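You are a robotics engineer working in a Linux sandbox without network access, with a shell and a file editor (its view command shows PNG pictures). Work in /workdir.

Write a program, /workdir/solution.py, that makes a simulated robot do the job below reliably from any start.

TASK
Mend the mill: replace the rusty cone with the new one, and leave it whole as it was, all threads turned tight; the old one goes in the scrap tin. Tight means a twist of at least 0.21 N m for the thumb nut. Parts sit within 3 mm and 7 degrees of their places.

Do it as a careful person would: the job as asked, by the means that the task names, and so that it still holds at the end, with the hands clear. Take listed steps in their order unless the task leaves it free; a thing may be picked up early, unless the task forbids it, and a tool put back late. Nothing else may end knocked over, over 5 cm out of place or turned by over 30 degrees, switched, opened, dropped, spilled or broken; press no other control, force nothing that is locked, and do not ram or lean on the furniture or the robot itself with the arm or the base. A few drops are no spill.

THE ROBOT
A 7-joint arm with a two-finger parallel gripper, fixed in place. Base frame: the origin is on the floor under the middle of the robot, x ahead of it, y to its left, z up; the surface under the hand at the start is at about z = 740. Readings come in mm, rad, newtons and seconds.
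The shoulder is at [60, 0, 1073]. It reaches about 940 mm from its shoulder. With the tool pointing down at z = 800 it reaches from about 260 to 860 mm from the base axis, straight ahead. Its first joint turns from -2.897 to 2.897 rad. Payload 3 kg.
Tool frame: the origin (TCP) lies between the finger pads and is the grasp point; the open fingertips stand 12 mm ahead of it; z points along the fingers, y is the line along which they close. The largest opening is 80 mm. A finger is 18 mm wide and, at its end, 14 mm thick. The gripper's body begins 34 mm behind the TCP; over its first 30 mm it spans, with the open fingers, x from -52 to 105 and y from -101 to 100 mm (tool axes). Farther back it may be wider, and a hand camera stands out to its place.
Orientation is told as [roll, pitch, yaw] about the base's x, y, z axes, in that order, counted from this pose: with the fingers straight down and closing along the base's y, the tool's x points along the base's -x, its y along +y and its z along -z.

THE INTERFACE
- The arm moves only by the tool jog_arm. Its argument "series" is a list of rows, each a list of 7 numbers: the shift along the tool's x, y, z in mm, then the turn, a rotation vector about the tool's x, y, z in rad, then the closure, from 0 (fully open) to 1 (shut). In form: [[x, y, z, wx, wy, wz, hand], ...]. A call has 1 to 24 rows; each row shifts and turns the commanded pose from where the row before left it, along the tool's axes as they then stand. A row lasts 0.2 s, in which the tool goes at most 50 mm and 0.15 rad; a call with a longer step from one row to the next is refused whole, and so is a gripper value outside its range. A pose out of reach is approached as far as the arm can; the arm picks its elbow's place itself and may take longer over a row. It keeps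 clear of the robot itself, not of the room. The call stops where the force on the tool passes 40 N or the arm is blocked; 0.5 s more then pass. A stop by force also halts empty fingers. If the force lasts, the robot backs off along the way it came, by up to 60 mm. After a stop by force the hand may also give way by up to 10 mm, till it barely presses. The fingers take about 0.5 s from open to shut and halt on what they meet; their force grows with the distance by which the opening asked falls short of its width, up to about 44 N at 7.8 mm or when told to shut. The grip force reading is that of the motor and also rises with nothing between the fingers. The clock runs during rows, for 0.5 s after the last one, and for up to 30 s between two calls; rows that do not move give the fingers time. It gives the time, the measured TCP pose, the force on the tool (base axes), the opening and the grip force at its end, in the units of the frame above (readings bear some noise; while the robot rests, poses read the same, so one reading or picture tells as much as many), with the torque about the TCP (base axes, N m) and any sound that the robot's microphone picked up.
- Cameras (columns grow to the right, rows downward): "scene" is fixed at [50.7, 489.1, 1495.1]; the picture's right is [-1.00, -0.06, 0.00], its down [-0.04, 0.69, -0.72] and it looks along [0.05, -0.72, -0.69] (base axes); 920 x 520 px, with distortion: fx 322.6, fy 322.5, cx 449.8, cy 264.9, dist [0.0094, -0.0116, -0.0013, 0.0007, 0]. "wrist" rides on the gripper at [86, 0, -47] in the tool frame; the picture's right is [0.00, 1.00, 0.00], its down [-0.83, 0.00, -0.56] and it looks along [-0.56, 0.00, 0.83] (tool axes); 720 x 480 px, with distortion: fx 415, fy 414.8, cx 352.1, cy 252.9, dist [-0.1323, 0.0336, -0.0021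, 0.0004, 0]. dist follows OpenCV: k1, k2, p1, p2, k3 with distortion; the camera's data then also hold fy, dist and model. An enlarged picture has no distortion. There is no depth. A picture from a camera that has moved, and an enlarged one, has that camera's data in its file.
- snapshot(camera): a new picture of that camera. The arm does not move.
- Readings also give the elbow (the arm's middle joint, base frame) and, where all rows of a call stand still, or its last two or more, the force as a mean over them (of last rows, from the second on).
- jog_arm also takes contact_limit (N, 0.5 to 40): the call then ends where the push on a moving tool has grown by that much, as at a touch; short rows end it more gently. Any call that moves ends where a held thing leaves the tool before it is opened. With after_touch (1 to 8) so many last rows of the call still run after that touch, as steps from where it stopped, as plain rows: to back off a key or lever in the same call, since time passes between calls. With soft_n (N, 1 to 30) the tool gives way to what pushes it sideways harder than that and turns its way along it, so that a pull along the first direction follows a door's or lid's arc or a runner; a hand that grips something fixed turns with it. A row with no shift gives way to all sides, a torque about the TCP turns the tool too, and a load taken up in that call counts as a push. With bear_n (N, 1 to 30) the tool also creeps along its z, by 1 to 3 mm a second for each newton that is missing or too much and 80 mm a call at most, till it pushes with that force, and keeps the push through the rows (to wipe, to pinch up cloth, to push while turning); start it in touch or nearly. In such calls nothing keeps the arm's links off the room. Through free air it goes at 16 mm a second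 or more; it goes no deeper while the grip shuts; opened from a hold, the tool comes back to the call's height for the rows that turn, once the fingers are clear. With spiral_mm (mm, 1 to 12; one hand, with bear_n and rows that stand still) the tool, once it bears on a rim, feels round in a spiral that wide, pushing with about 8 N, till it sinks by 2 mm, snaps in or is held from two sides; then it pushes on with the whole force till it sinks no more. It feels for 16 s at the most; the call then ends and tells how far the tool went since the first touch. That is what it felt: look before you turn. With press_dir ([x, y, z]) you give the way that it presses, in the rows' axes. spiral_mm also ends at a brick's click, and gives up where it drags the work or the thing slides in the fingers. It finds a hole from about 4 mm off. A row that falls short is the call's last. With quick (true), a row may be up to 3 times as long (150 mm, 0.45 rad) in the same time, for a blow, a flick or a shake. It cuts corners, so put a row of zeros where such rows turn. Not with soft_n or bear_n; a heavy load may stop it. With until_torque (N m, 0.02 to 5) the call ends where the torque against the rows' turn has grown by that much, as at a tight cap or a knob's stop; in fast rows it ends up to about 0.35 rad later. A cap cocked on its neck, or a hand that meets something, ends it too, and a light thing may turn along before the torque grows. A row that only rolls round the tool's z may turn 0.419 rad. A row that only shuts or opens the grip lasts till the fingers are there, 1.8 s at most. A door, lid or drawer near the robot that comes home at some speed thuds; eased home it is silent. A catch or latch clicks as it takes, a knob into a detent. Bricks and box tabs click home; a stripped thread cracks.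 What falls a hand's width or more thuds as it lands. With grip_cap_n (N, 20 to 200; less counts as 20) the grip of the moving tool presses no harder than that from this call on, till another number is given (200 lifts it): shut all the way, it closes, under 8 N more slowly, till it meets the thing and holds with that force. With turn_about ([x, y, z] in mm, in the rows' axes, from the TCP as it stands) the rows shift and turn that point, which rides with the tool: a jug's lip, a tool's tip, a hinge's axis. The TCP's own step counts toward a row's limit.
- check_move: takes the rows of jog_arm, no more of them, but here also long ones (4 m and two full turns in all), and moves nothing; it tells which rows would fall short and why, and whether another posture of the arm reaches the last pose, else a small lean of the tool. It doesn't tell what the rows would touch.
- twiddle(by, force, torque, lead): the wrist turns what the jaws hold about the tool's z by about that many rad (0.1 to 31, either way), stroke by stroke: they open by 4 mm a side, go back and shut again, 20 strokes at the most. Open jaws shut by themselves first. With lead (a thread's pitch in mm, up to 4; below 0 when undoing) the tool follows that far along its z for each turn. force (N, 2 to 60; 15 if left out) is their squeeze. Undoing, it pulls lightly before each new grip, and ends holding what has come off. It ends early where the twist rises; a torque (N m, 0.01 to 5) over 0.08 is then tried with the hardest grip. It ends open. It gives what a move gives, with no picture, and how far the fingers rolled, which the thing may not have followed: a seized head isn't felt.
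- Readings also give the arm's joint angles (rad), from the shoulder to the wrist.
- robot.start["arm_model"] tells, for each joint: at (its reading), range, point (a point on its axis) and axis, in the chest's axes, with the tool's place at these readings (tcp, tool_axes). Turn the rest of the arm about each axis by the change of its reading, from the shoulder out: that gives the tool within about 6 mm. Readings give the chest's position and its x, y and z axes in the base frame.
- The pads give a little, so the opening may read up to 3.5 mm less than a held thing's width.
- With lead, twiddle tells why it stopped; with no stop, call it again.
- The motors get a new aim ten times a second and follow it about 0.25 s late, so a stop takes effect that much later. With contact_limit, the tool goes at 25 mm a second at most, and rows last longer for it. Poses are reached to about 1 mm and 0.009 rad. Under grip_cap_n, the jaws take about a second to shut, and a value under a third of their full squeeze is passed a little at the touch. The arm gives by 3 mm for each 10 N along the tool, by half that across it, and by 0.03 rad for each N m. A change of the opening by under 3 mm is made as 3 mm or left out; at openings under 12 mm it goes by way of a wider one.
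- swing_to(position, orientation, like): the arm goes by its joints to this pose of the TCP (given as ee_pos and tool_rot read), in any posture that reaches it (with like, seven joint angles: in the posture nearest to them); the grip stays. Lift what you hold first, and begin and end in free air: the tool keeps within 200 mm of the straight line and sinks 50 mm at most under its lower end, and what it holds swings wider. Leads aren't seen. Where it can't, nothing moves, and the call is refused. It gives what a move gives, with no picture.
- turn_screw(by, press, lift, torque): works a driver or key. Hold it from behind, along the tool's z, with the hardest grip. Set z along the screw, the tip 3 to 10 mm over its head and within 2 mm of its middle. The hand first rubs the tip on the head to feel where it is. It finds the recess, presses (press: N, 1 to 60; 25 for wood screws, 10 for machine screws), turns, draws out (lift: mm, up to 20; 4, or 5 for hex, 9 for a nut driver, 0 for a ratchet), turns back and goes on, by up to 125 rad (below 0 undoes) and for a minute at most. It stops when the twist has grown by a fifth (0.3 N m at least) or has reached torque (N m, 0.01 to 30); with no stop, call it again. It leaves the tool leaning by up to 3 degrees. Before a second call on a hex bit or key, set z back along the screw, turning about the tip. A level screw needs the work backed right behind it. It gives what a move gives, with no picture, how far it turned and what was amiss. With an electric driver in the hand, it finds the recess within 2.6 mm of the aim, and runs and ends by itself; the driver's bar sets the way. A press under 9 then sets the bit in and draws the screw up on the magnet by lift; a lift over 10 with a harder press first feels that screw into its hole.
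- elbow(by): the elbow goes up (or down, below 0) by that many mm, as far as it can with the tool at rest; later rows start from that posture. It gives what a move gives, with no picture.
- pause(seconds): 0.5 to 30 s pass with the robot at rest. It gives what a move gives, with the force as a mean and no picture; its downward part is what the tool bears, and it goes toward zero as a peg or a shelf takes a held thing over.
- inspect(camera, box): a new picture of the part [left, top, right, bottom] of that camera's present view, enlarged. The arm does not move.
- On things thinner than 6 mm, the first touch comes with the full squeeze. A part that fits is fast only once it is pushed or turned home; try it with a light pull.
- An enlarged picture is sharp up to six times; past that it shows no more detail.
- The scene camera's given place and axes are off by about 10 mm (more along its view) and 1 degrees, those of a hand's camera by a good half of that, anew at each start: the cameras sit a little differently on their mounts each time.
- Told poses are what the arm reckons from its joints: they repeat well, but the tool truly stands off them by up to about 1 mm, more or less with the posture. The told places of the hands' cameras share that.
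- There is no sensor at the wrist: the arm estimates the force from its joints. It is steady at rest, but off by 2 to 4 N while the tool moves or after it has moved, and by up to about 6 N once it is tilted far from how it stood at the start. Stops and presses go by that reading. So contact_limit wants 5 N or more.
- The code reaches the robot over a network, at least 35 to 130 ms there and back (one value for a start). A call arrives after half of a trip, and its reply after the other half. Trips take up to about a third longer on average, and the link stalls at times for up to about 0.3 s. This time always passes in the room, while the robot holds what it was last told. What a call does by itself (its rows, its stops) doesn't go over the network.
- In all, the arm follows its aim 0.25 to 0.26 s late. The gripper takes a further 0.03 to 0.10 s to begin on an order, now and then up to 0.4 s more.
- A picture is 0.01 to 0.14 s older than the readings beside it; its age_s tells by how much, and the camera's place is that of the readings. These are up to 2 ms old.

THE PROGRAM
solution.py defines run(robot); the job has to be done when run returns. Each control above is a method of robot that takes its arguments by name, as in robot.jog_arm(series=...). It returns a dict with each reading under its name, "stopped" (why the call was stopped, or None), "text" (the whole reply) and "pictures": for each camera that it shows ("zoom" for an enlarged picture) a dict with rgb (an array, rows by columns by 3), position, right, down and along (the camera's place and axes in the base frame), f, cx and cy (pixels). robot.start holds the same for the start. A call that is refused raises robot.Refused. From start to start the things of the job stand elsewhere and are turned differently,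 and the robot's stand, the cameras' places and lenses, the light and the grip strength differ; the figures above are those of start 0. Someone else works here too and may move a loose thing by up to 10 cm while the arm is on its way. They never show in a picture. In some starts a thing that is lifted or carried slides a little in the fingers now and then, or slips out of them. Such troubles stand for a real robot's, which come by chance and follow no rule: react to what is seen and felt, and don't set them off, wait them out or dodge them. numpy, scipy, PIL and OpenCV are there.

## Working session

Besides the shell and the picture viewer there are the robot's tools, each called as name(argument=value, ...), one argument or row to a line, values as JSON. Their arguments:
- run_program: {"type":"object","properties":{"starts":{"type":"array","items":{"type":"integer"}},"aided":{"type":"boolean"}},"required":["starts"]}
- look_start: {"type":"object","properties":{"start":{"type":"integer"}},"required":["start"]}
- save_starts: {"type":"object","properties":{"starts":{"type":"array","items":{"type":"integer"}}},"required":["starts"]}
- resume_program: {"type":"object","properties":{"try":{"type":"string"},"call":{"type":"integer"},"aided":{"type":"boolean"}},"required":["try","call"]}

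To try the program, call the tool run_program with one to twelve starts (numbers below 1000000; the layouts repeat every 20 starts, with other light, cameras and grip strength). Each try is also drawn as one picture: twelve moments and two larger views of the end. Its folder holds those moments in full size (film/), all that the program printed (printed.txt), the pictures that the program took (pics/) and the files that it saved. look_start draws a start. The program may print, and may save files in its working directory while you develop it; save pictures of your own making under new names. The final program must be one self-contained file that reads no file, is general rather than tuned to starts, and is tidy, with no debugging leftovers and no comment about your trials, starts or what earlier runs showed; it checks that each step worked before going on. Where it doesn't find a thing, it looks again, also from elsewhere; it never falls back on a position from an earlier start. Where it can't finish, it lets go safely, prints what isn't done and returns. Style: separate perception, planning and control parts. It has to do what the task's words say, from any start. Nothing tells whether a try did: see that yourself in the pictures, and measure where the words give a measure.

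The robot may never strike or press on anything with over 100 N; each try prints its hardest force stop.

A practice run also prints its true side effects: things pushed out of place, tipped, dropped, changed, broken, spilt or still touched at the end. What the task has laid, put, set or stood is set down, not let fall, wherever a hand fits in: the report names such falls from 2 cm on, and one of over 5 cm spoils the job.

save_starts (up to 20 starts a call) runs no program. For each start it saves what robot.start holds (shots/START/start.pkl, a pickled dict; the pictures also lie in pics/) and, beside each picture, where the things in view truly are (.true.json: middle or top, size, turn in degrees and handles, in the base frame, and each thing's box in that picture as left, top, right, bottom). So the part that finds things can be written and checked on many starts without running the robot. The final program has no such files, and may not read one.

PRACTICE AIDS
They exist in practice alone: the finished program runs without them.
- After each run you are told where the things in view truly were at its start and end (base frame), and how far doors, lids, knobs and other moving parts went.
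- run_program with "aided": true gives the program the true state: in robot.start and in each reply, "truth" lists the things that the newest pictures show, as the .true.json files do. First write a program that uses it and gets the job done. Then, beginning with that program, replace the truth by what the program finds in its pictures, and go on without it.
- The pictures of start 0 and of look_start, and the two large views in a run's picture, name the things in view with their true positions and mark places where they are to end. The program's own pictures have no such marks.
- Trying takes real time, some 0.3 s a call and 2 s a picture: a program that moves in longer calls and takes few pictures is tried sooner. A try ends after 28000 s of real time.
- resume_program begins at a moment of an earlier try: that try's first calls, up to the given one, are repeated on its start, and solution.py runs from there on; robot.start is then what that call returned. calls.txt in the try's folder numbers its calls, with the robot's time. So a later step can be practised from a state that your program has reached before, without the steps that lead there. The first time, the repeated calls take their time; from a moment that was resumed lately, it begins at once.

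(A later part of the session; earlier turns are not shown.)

View /workdir/v/all_wrist.png

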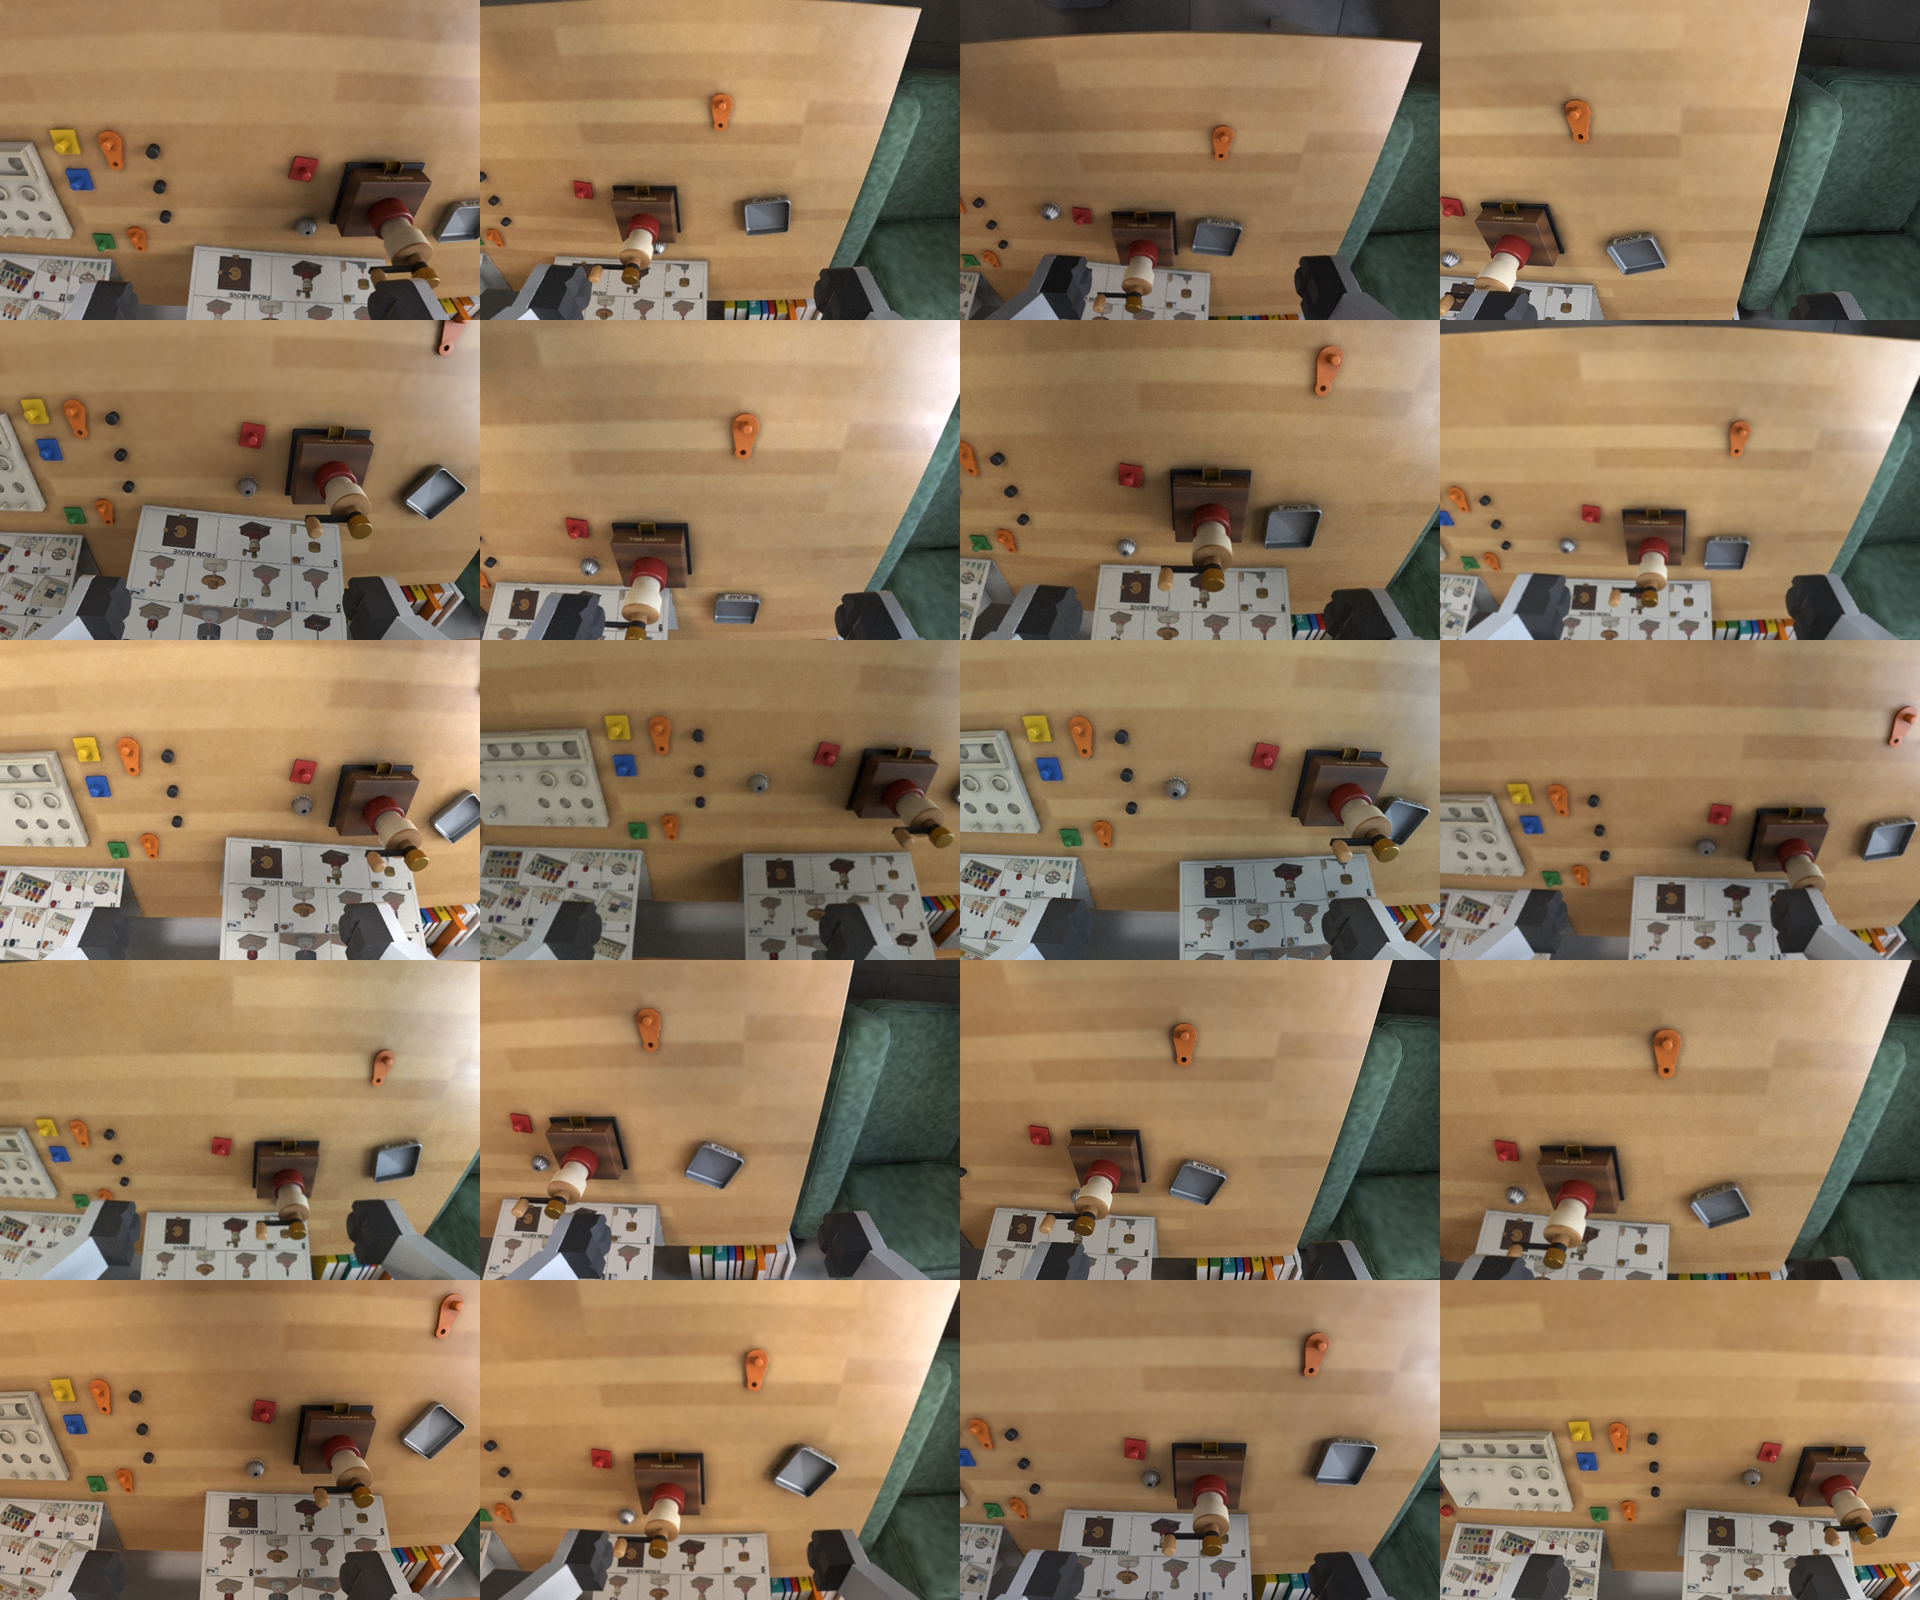

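View /workdir/v/all_scene.png

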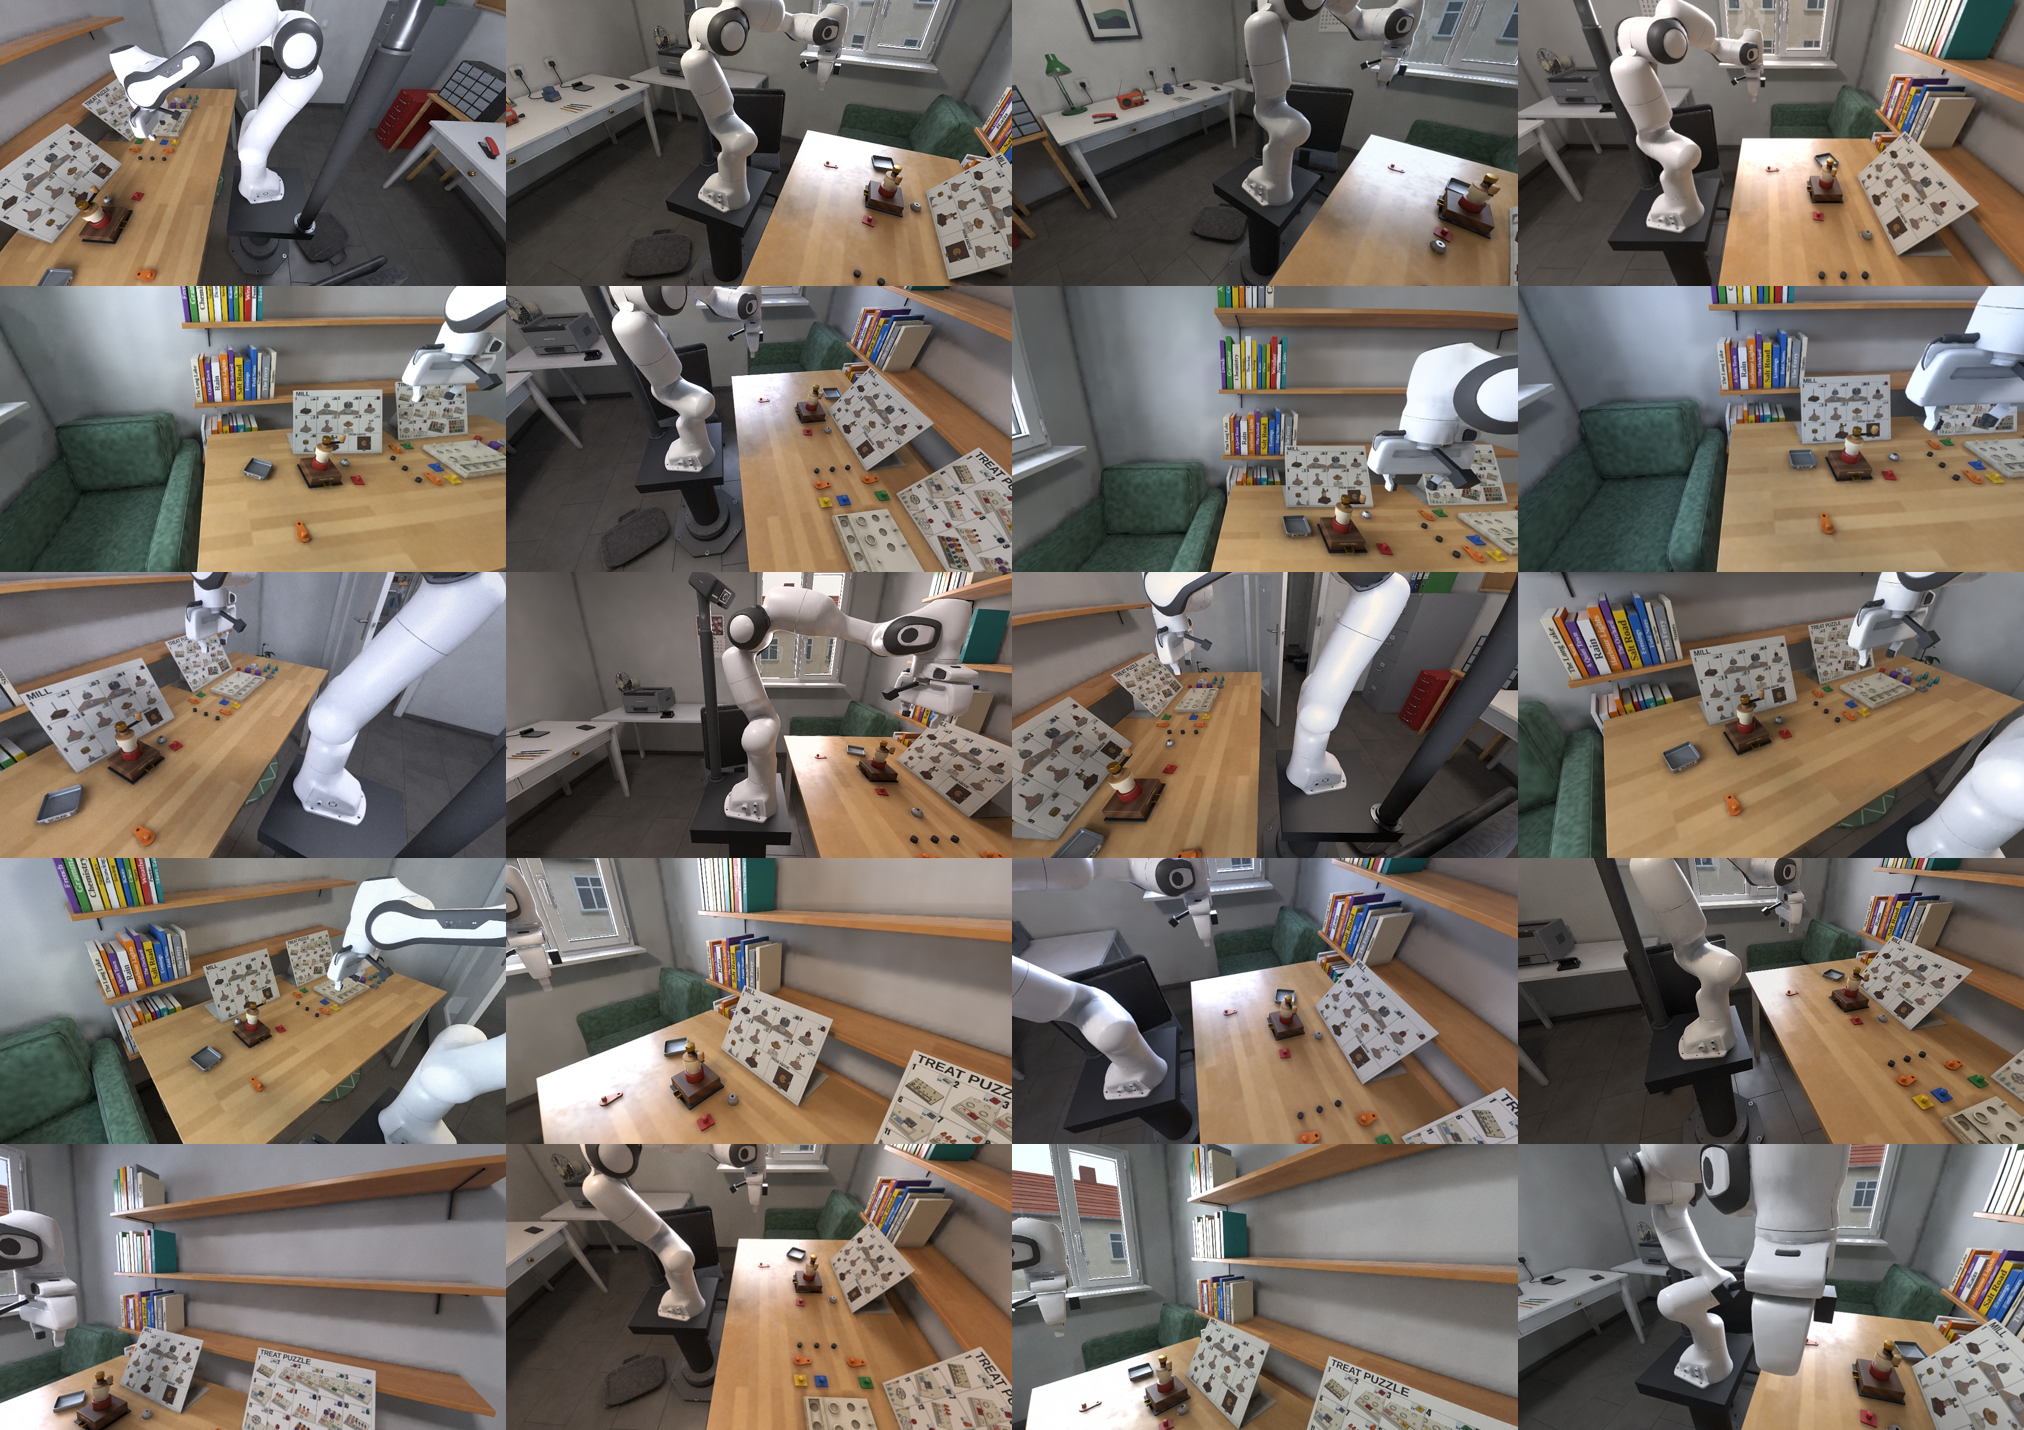

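```bash
cd /workdir; mkdir -p dev; cat > dev/lib0.py <<'E'
import numpy as np, cv2, time, json
from scipy.spatial.transform import Rotation as Rot
R0=np.diag([-1.,1.,-1.])
def rot_of(rpy): return Rot.from_euler('xyz',rpy).as_matrix()@R0
def down(yaw=0,pitch=0,roll=0): return rot_of([roll,pitch,yaw])
class Arm:
    def __init__(s,robot):
        s.r=robot; s.last=robot.start; s.hand=0.0; s.take(robot.start)
    def take(s,rep):
        if 'ee_pos' in rep:
            s.last=rep; s.p=np.array(rep['ee_pos'],float); s.R=rot_of(rep['tool_rot'])
        return rep
    def log(s,tag,rep=None):
        r=rep or s.last
        print(tag,'t',r.get('time'),'p',r.get('ee_pos'),'rot',r.get('tool_rot'),'F',r.get('wrist_force'),'T',r.get('ft_torque'),'w',r.get('width'),'g',r.get('gripper_force'),'stop',r.get('stopped'))
        ex=[l for l in r['text'].split('\n') if not l.startswith(('time','ee_pos','tool_rot','wrist_force','ft_torque','width','gripper_force','joint angles','elbow','chest'))]
        if ex: print('      ',ex)
    def rows(s,p,R=None,step=45,rstep=0.14,hand=None):
        R=s.R if R is None else R
        hand=s.hand if hand is None else hand
        p=np.array(p,float)
        rv=Rot.from_matrix(s.R.T@R).as_rotvec()
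        n=int(max(1,np.ceil(np.linalg.norm(p-s.p)/step),np.ceil(np.linalg.norm(rv)/rstep)))
        out=[];Rc=s.R
        for i in range(n):
            out.append(list(Rc.T@((p-s.p)/n))+list(rv/n)+[hand])
            Rc=Rc@Rot.from_rotvec(rv/n).as_matrix()
        return [[float(x) for x in r] for r in out]
    def jog(s,rows,**kw):
        s.hand=rows[-1][6]
        return s.take(s.r.jog_arm(series=rows,**kw))
    def move(s,p,R=None,step=45,rstep=0.14,hand=None,**kw):
        rows=s.rows(p,R,step,rstep,hand)
        for i in range(0,len(rows),24):
            rep=s.jog(rows[i:i+24],**kw)
            if rep['stopped']: break
        return rep
    def grip(s,h,n=1,**kw):
        return s.jog([[0,0,0,0,0,0,h]]*n,**kw)
def save(name,pic):
    cv2.imwrite(name+'.png',pic['rgb'][:,:,::-1])
    json.dump({k:(v.tolist() if hasattr(v,'tolist') else v) for k,v in pic.items() if k!='rgb'},open(name+'.json','w'))
E
cat > dev/e1.py <<'E'
def run(robot):
    a=Arm(robot)
    print(robot.start.keys())
    print([m for m in dir(robot) if not m.startswith('_')])
    rep=a.move([600,140,1090],down(0,-0.35)); a.log('sheet'); print(rep.keys(), rep['pictures'].keys())
    rep=robot.snapshot(camera='wrist'); print(rep.keys(), rep['text'])
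    rep=a.move([700,140,1060],down(0,-0.45)); a.log('sheet')
    robot.snapshot(camera='wrist')
    for box in ([100,0,360,173],[340,0,600,173],[100,150,360,323],[340,150,600,323]):
        rep=robot.inspect(camera='wrist',box=box); print(rep['text'])
    a.move([520,225,1050],down(0,0)); a.log('x')
    a.move([560,225,900],down(0,-0.6)); a.log('side')
    robot.snapshot(camera='wrist')
    rep=robot.inspect(camera='wrist',box=[200,100,500,400])
E
cat dev/lib0.py dev/e1.py > solution.py
```

```text
(no output)
```

run_program(
  starts=[0],
  aided=true,
)

```text
start 0: the program ran to its end; ended at 7 s after 12 calls; force stops 0; side effects: none; picture: runs/003_start0/film.png
truly, at the start (base frame, mm): cone middle [734.0, 110.0, 752.0], turned 167.0 degrees; mill housing middle [660.0, 225.0, 814.0], turned -90.0 degrees; seed hopper middle [660.0, 225.0, 852.0], turned -90.0 degrees; hopper lid middle [660.0, 225.0, 886.0], turned -90.0 degrees; mill crank middle [660.0, 194.0, 915.0], turned -90.0 degrees; thumb nut middle [660.0, 225.0, 919.0], turned -90.0 degrees; scrap tin top [727.0, 442.0, 744.0], turned -88.0 degrees; pin cap middle [570.0, -153.0, 748.0], turned -90.0 degrees; red slider middle [605.0, 85.0, 753.0], turned -100.0 degrees; swivel cover middle [571.0, -220.0, 752.0], turned -90.0 degrees; pin cap middle [640.0, -153.0, 748.0], turned -90.0 degrees; yellow slider middle [555.0, -295.0, 753.0], turned -90.0 degrees; pin cap middle [710.0, -153.0, 748.0], turned -90.0 degrees
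truly, at the end (base frame, mm): cone middle [734.0, 110.0, 752.0], turned 167.0 degrees; mill housing middle [660.0, 225.0, 814.0], turned -90.0 degrees; seed hopper middle [660.0, 225.0, 852.0], turned -90.0 degrees; hopper lid middle [660.0, 225.0, 886.0], turned -90.0 degrees; mill crank middle [660.0, 194.0, 915.0], turned -90.0 degrees; thumb nut middle [660.0, 225.0, 919.0], turned -90.0 degrees; scrap tin top [727.0, 442.0, 744.0], turned -88.0 degrees; poppy mill middle [655.0, 225.0, 832.0], turned -90.0 degrees; red slider middle [605.0, 85.0, 753.0], turned -100.0 degrees; swivel cover middle [425.0, 385.0, 752.0], turned -92.0 degrees; scrap tin middle [727.0, 442.0, 751.0], turned -88.0 degrees; mill leaflet middle [916.0, 90.0, 873.0], turned -97.0 degrees
dict_keys(['stopped', 'text', 'time', 'ee_pos', 'tool_rot', 'wrist_force', 'ft_torque', 'width', 'gripper_force', 'joint angles', 'elbow', 'chest position', 'chest axes', 'truth', 'pictures', 'arm_model'])
['Refused', 'start']
sheet t 1.8 p [599.5, 140.2, 1090.6] rot [-0.003, -0.342, -0.002] F [0.3, -3.0, -0.4] T [0.42, 0.11, 0.2] w 80.0 g 0.1 stop None
       ["joints allow a turn about the tool's z of: [1.745, -4.014]"]
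dict_keys(['stopped', 'text', 'time', 'ee_pos', 'tool_rot', 'wrist_force', 'ft_torque', 'width', 'gripper_force', 'joint angles', 'elbow', "joints allow a turn about the tool's z of", 'chest position', 'chest axes', 'truth', 'pictures']) dict_keys([])
dict_keys(['stopped', 'text', 'taken', 'truth', 'pictures']) taken
sheet t 3.0 p [700.5, 139.4, 1060.8] rot [0.002, -0.454, 0.006] F [0.9, -1.7, 0.8] T [0.38, 0.15, 0.21] w 80.0 g 0.1 stop None
       ["joints allow a turn about the tool's z of: [1.745, -4.189]"]
2.45 times; it has an f, cx and cy of its own
2.46 times; it has an f, cx and cy of its own
2.62 times; it has an f, cx and cy of its own
2.63 times; it has an f, cx and cy of its own
x t 4.8 p [519.8, 226.2, 1048.3] rot [0.002, -0.007, -0.002] F [-0.4, -0.2, 0.1] T [0.17, 0.03, 0.13] w 80.0 g 0.1 stop None
       ["joints allow a turn about the tool's z of: [1.571, -4.014]"]
side t 6.5 p [560.7, 225.1, 900.9] rot [0.003, -0.6, -0.009] F [0.1, -1.1, 1.4] T [0.32, 0.08, 0.12] w 80.0 g 0.0 stop None
       ["joints allow a turn about the tool's z of: [0.175, -5.411]"]
```

```bash
cd /workdir; ls -R runs/003_start0; cat runs/003_start0/calls.txt
```

```text
runs/003_start0:
calls.txt
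film
film.png
pics
printed.txt
solution.py

runs/003_start0/film:
00_0s.png
01_0s.png
02_0s.png
03_7s.png
04_7s.png
05_7s.png
06_7s.png
07_7s.png
08_7s.png
09_7s.png
10_7s.png
11_7s.png

runs/003_start0/pics:
000_scene.json
000_scene.png
000_wrist.json
000_wrist.png
002_wrist.json
002_wrist.png
004_wrist.json
004_wrist.png
005_zoom.json
005_zoom.png
006_zoom.json
006_zoom.png
007_zoom.json
007_zoom.png
008_zoom.json
008_zoom.png
012_wrist.json
012_wrist.png
013_zoom.json
013_zoom.png
1 1.8 s jog_arm
2 1.8 s snapshot
3 3.0 s jog_arm
4 3.0 s snapshot
5 3.1 s inspect
6 3.1 s inspect
7 3.2 s inspect
8 3.3 s inspect
9 4.8 s jog_arm
10 6.5 s jog_arm
11 6.6 s snapshot
12 6.7 s inspect
```

View /workdir/runs/003_start0/pics/004_wrist.png

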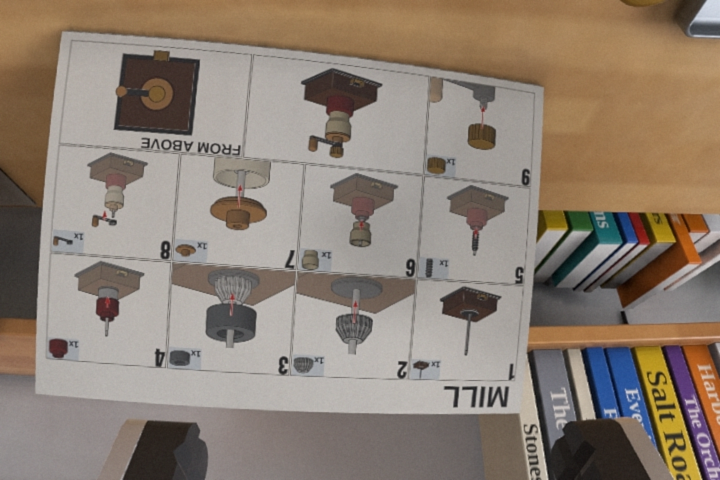

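View /workdir/runs/003_start0/pics/012_wrist.png

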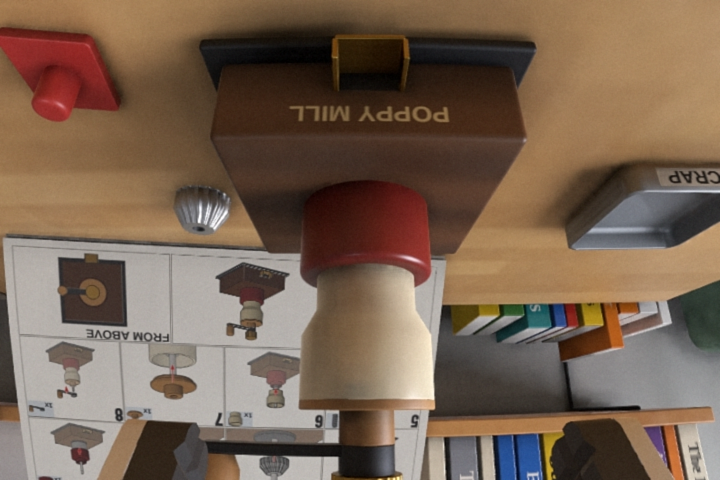

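```bash
cd /workdir; cat > dev/e1.py <<'E'
def run(robot):
    a=Arm(robot)
    rep=a.move([600,140,1090],down(0,-0.35))
    rep=a.move([700,140,1060],down(0,-0.45)); a.log('sheet')
    for i,c in enumerate([(470,325),(352,320),(232,310),(110,305),(472,228),(362,215),(238,205),(118,195),(482,125),(340,110),(155,95)]):
        rep=robot.inspect(camera='wrist',box=[c[0]-65,c[1]-58,c[0]+65,c[1]+58]); save(f'p{i}',rep['pictures']['zoom'])
    print(rep['pictures']['zoom']['rgb'].shape, rep['text'])
    a.move([520,225,1050],down(0,0)); a.log('x')
    a.move([560,225,960],down(0,-0.6)); a.log('side')
    robot.snapshot(camera='wrist')
    rep=robot.inspect(camera='wrist',box=[150,200,500,470])
E
cat dev/lib0.py dev/e1.py > solution.py
```

```text
(no output)
```

run_program(
  starts=[0],
  aided=true,
)

```text
start 0: the program ran to its end; ended at 7 s after 17 calls; force stops 0; side effects: none; picture: runs/004_start0/film.png
truly, at the start (base frame, mm): cone middle [734.0, 110.0, 752.0], turned 167.0 degrees; mill housing middle [660.0, 225.0, 814.0], turned -90.0 degrees; seed hopper middle [660.0, 225.0, 852.0], turned -90.0 degrees; hopper lid middle [660.0, 225.0, 886.0], turned -90.0 degrees; mill crank middle [660.0, 194.0, 915.0], turned -90.0 degrees; thumb nut middle [660.0, 225.0, 919.0], turned -90.0 degrees; scrap tin top [727.0, 442.0, 744.0], turned -88.0 degrees; pin cap middle [570.0, -153.0, 748.0], turned -90.0 degrees; red slider middle [605.0, 85.0, 753.0], turned -100.0 degrees; swivel cover middle [571.0, -220.0, 752.0], turned -90.0 degrees; pin cap middle [640.0, -153.0, 748.0], turned -90.0 degrees; yellow slider middle [555.0, -295.0, 753.0], turned -90.0 degrees; pin cap middle [710.0, -153.0, 748.0], turned -90.0 degrees
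truly, at the end (base frame, mm): cone middle [734.0, 110.0, 752.0], turned 167.0 degrees; mill housing middle [660.0, 225.0, 814.0], turned -90.0 degrees; seed hopper middle [660.0, 225.0, 852.0], turned -90.0 degrees; hopper lid middle [660.0, 225.0, 886.0], turned -90.0 degrees; mill crank middle [660.0, 194.0, 915.0], turned -90.0 degrees; thumb nut middle [660.0, 225.0, 919.0], turned -90.0 degrees; scrap tin top [727.0, 442.0, 744.0], turned -88.0 degrees; poppy mill middle [655.0, 225.0, 832.0], turned -90.0 degrees; red slider middle [605.0, 85.0, 753.0], turned -100.0 degrees; swivel cover middle [425.0, 385.0, 752.0], turned -92.0 degrees; scrap tin middle [727.0, 442.0, 751.0], turned -88.0 degrees; mill leaflet middle [916.0, 90.0, 873.0], turned -97.0 degrees
sheet t 2.9 p [700.1, 139.1, 1059.8] rot [0.004, -0.445, 0.004] F [0.4, -1.2, 0.8] T [0.27, 0.06, 0.19] w 80.0 g 0.0 stop None
       ["joints allow a turn about the tool's z of: [1.745, -4.189]"]
(482, 720, 3) 3.63 times; it has an f, cx and cy of its own
x t 5.4 p [520.1, 226.7, 1048.4] rot [-0.007, -0.009, -0.005] F [-0.3, -1.7, -0.6] T [0.42, -0.14, 0.07] w 80.0 g 0.1 stop None
       ["joints allow a turn about the tool's z of: [1.571, -4.014]"]
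side t 7.0 p [560.4, 225.7, 960.3] rot [0.002, -0.6, 0.0] F [1.0, -1.6, 1.4] T [0.49, -0.02, 0.18] w 80.0 g 0.0 stop None
       ["joints allow a turn about the tool's z of: [0.524, -5.061]"]
```

```bash
cd /workdir; ls runs/004_start0 runs/004_start0/pics; python3 -c "
from PIL import Image
import glob
fs=sorted(glob.glob('runs/004_start0/pics/*zoom.png'))
M=Image.new('RGB',(480*3,420*3))
for i,f in enumerate(fs[:9]):
    im=Image.open(f).rotate(180); w,h=im.size
    M.paste(im.crop((w//2-275,0,w//2+275,h)).resize((480,420)),((i%3)*480,(i//3)*420))
M.save('v/sheet.png')
"
```

```text
runs/004_start0:
calls.txt
film
film.png
p0.json
p0.png
p1.json
p1.png
p10.json
p10.png
p2.json
p2.png
p3.json
p3.png
p4.json
p4.png
p5.json
p5.png
p6.json
p6.png
p7.json
p7.png
p8.json
p8.png
p9.json
p9.png
pics
printed.txt
solution.py

runs/004_start0/pics:
000_scene.json
000_scene.png
000_wrist.json
000_wrist.png
003_zoom.json
003_zoom.png
004_zoom.json
004_zoom.png
005_zoom.json
005_zoom.png
006_zoom.json
006_zoom.png
007_zoom.json
007_zoom.png
008_zoom.json
008_zoom.png
009_zoom.json
009_zoom.png
010_zoom.json
010_zoom.png
011_zoom.json
011_zoom.png
012_zoom.json
012_zoom.png
013_zoom.json
013_zoom.png
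017_wrist.json
017_wrist.png
018_zoom.json
018_zoom.png
```

View /workdir/v/sheet.png

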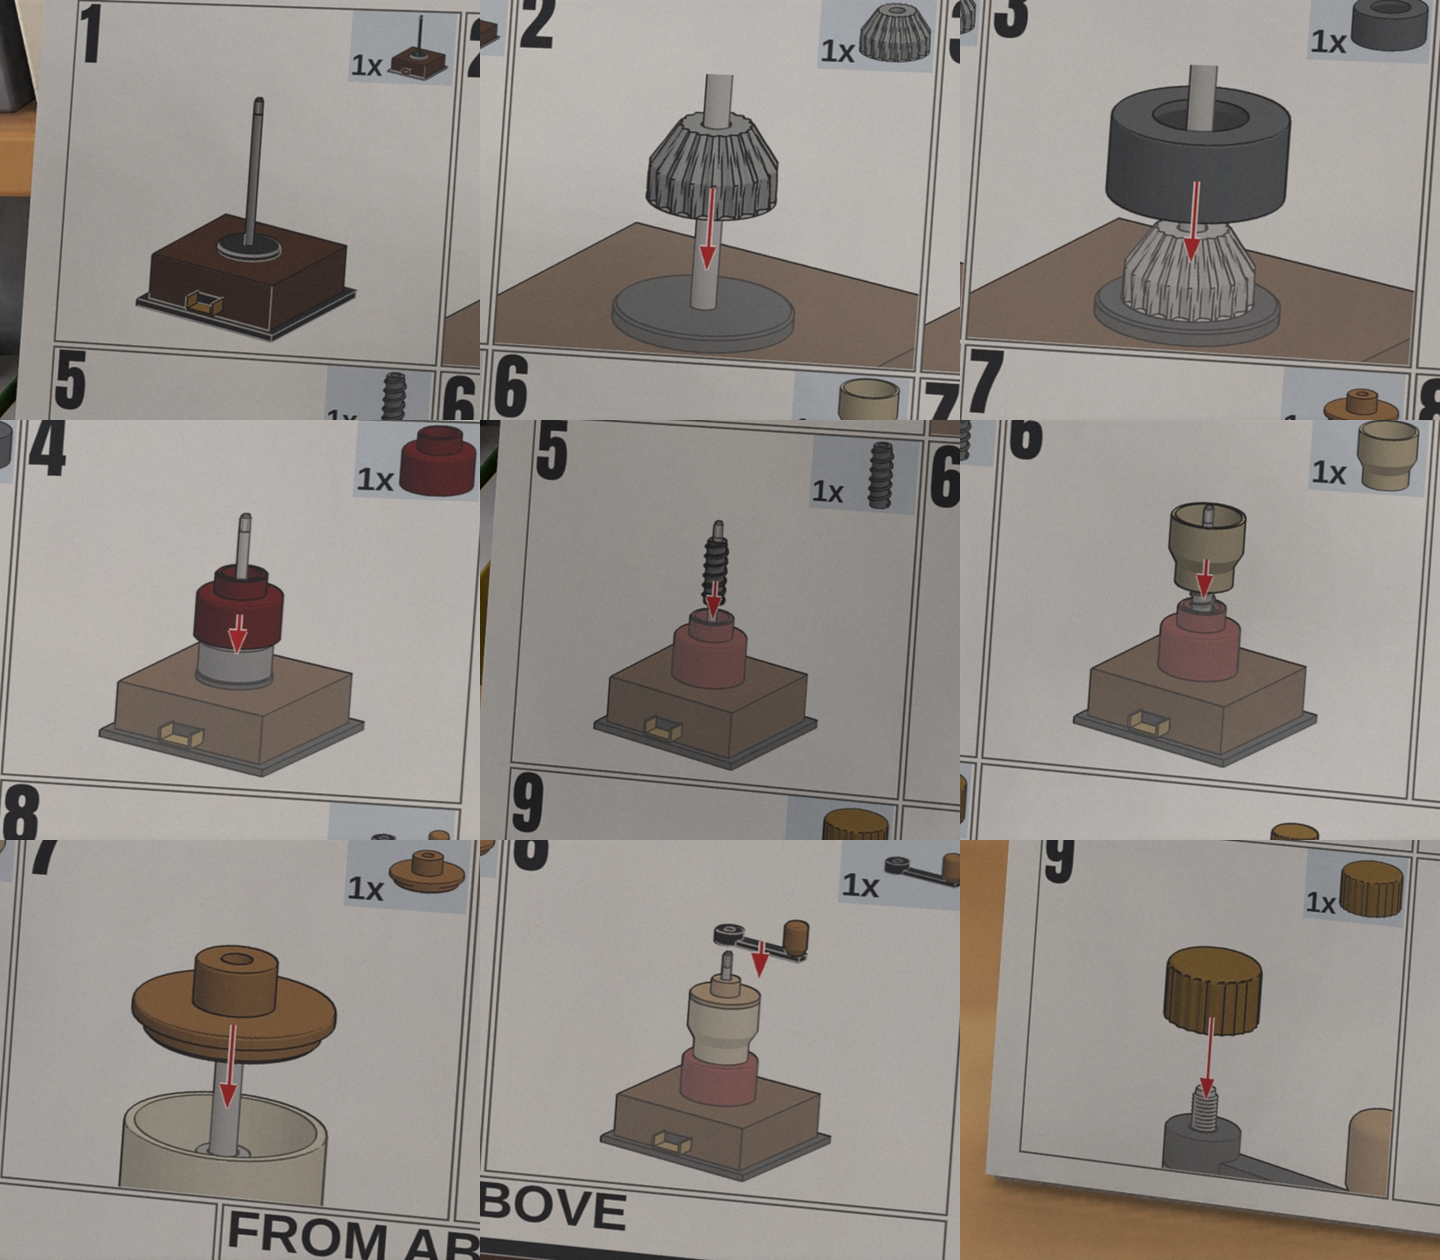

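```bash
cd /workdir; cat >> dev/lib0.py <<'E'
def project(pic,P):
    P=np.atleast_2d(P)-pic['position']
    x=P@pic['right']; y=P@pic['down']; z=P@pic['along']
    x=x/z;y=y/z
    d=pic.get('dist')
    if d is not None:
        k1,k2,p1,p2,k3=d; r2=x*x+y*y; k=1+k1*r2+k2*r2*r2+k3*r2**3
        x,y=x*k+2*p1*x*y+p2*(r2+2*x*x), y*k+p1*(r2+2*y*y)+2*p2*x*y
    return np.stack([pic['f']*x+pic['cx'],pic.get('fy',pic['f'])*y+pic['cy']],1)
E
cat > dev/e1.py <<'E'
def run(robot):
    a=Arm(robot)
    sc=robot.start['pictures']['scene']
    print(sc['position'],sc['along'])
    P=np.array([400,-60,1150.])
    d=P-sc['position']; d/=np.linalg.norm(d)
    az=np.arctan2(d[1],d[0])
    def look(name):
        c=project(sc,a.p-a.R[:,2]*60)[0]
        rep=robot.inspect(camera='scene',box=[int(c[0]-110),int(c[1]-90),int(c[0]+110),int(c[1]+90)])
        pic=rep['pictures']['zoom']; pic['tcp']=a.p; pic['R']=a.R; save(name,pic)
    # tool y along the view, tool z down-ish
    def frame(y,zhint):
        z=zhint-y*(y@zhint); z/=np.linalg.norm(z); return np.stack([np.cross(y,z),y,z],1)
    R=frame(d,np.array([0,0,-1.]))
    a.move(P,R); a.log('a'); look('g0')
    a.grip(0.5,3); look('g0b')
    R2=R@Rot.from_rotvec([0,0,-np.pi/2]).as_matrix()
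    a.move(P,R2); a.log('b'); look('g1')
    R3=R@Rot.from_rotvec([0,0,-np.pi]).as_matrix()
    a.move(P,R3); a.log('c'); look('g2')
    a.move(P,R2);a.move(P,R)
    R4=R@Rot.from_rotvec([0,0,np.pi/2]).as_matrix()
    a.move(P,R4); a.log('d'); look('g3')
    a.move(P,R)
    a.move(P,R@Rot.from_rotvec([1.2,0,0]).as_matrix()); a.log('e'); look('g4')
E
cat dev/lib0.py dev/e1.py > solution.py
```

```text
(no output)
```

run_program(
  starts=[19],
)

```text
start 19: the program ran to its end; ended at 24 s after 15 calls; force stops 0; side effects: none; picture: runs/005_start19/film.png
truly, at the start (base frame, mm): cone middle [669.0, -94.0, 752.0], turned 179.0 degrees; mill housing middle [660.0, 75.0, 814.0], turned -90.0 degrees; seed hopper middle [660.0, 75.0, 852.0], turned -90.0 degrees; hopper lid middle [660.0, 75.0, 886.0], turned -90.0 degrees; mill crank middle [660.0, 44.0, 915.0], turned -90.0 degrees; thumb nut middle [660.0, 75.0, 919.0], turned -90.0 degrees; scrap tin top [838.0, 270.0, 744.0], turned -83.0 degrees
truly, at the end (base frame, mm): cone middle [669.0, -94.0, 752.0], turned 179.0 degrees; mill housing middle [660.0, 75.0, 814.0], turned -90.0 degrees; seed hopper middle [660.0, 75.0, 852.0], turned -90.0 degrees; hopper lid middle [660.0, 75.0, 886.0], turned -90.0 degrees; mill crank middle [660.0, 44.0, 915.0], turned -90.0 degrees; thumb nut middle [660.0, 75.0, 919.0], turned -90.0 degrees; scrap tin top [838.0, 270.0, 744.0], turned -83.0 degrees
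[ 396.7 -486.7 1339.1] [-0.2248  0.8774 -0.4239]
a t 1.6 p [400.6, -59.3, 1149.6] rot [-0.419, 0.002, -0.005] F [0.4, 1.5, -0.6] T [-0.18, 0.09, 0.03] w 80.1 g 0.0 stop None
       ["joints allow a turn about the tool's z of: [3.142, -4.712]"]
b t 6.1 p [400.4, -60.1, 1150.4] rot [0.0, 0.414, 1.562] F [-0.7, 1.8, 0.5] T [-0.32, 0.08, -0.02] w 40.0 g 0.2 stop None
       ["joints allow a turn about the tool's z of: [4.712, -3.142]"]
c t 9.2 p [400.2, -60.2, 1149.7] rot [0.419, 0.0, 3.133] F [0.0, -0.1, 0.6] T [0.0, 0.09, 0.04] w 40.0 g 0.1 stop None
       ["joints allow a turn about the tool's z of: [6.283, -1.571]"]
d t 18.1 p [400.2, -60.2, 1150.1] rot [0.002, -0.419, -1.581] F [0.3, 1.6, 0.7] T [-0.29, 0.25, 0.06] w 40.0 g 0.0 stop None
       ["joints allow a turn about the tool's z of: [1.571, -6.283]"]
e t 23.5 p [400.3, -60.6, 1150.9] rot [-1.62, -0.003, -0.011] F [0.1, 2.2, 0.5] T [-0.29, 0.27, 0.32] w 40.0 g 0.1 stop None
       ["joints allow a turn about the tool's z of: [2.269, -4.363]"]
```

```bash
cd /workdir; cat > dev/viz.py <<'E'
import sys; sys.path.insert(0,'/workdir/dev')
from lib0 import *
def load(name):
    d=json.load(open(name+'.json')); d={k:(np.array(v) if isinstance(v,list) else v) for k,v in d.items()}
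    d['rgb']=cv2.imread(name+'.png')[:,:,::-1].copy(); return d
def montage(ims,cols,out,size=None):
    ims=[cv2.imread(i)[:,:,::-1] if isinstance(i,str) else i for i in ims]
    if size is None: size=(ims[0].shape[1],ims[0].shape[0])
    ims=[cv2.resize(i,size,interpolation=cv2.INTER_AREA) for i in ims]
    while len(ims)%cols: ims.append(ims[0]*0)
    M=np.vstack([np.hstack(ims[i:i+cols]) for i in range(0,len(ims),cols)])
    cv2.imwrite(out,M[:,:,::-1])
E
python3 -c "
import sys; sys.path.insert(0,'dev')
from viz import *
ims=[]
for n,ax in (('g0',(0,2)),('g2',(0,2)),('g1',(1,2)),('g4',(0,1))):
    p=load('runs/005_start19/'+n); im=p['rgb']
    print(im.shape)
    for i in range(-150,151,50):
        for k in (0,1):
            A=np.zeros((2,3)); A[:,ax[k]]=i; A[:,ax[1-k]]=(-150,150)
            q=project(p,p['tcp']+A@p['R'].T).astype(int)
            cv2.line(im,tuple(map(int,q[0])),tuple(map(int,q[1])),(255,0,0) if i==0 else (0,200,0),1)
    ims.append(im)
montage(ims,2,'v/g.png')
"
```

```text
(518, 920, 3)
(518, 920, 3)
(518, 920, 3)
(518, 920, 3)
```

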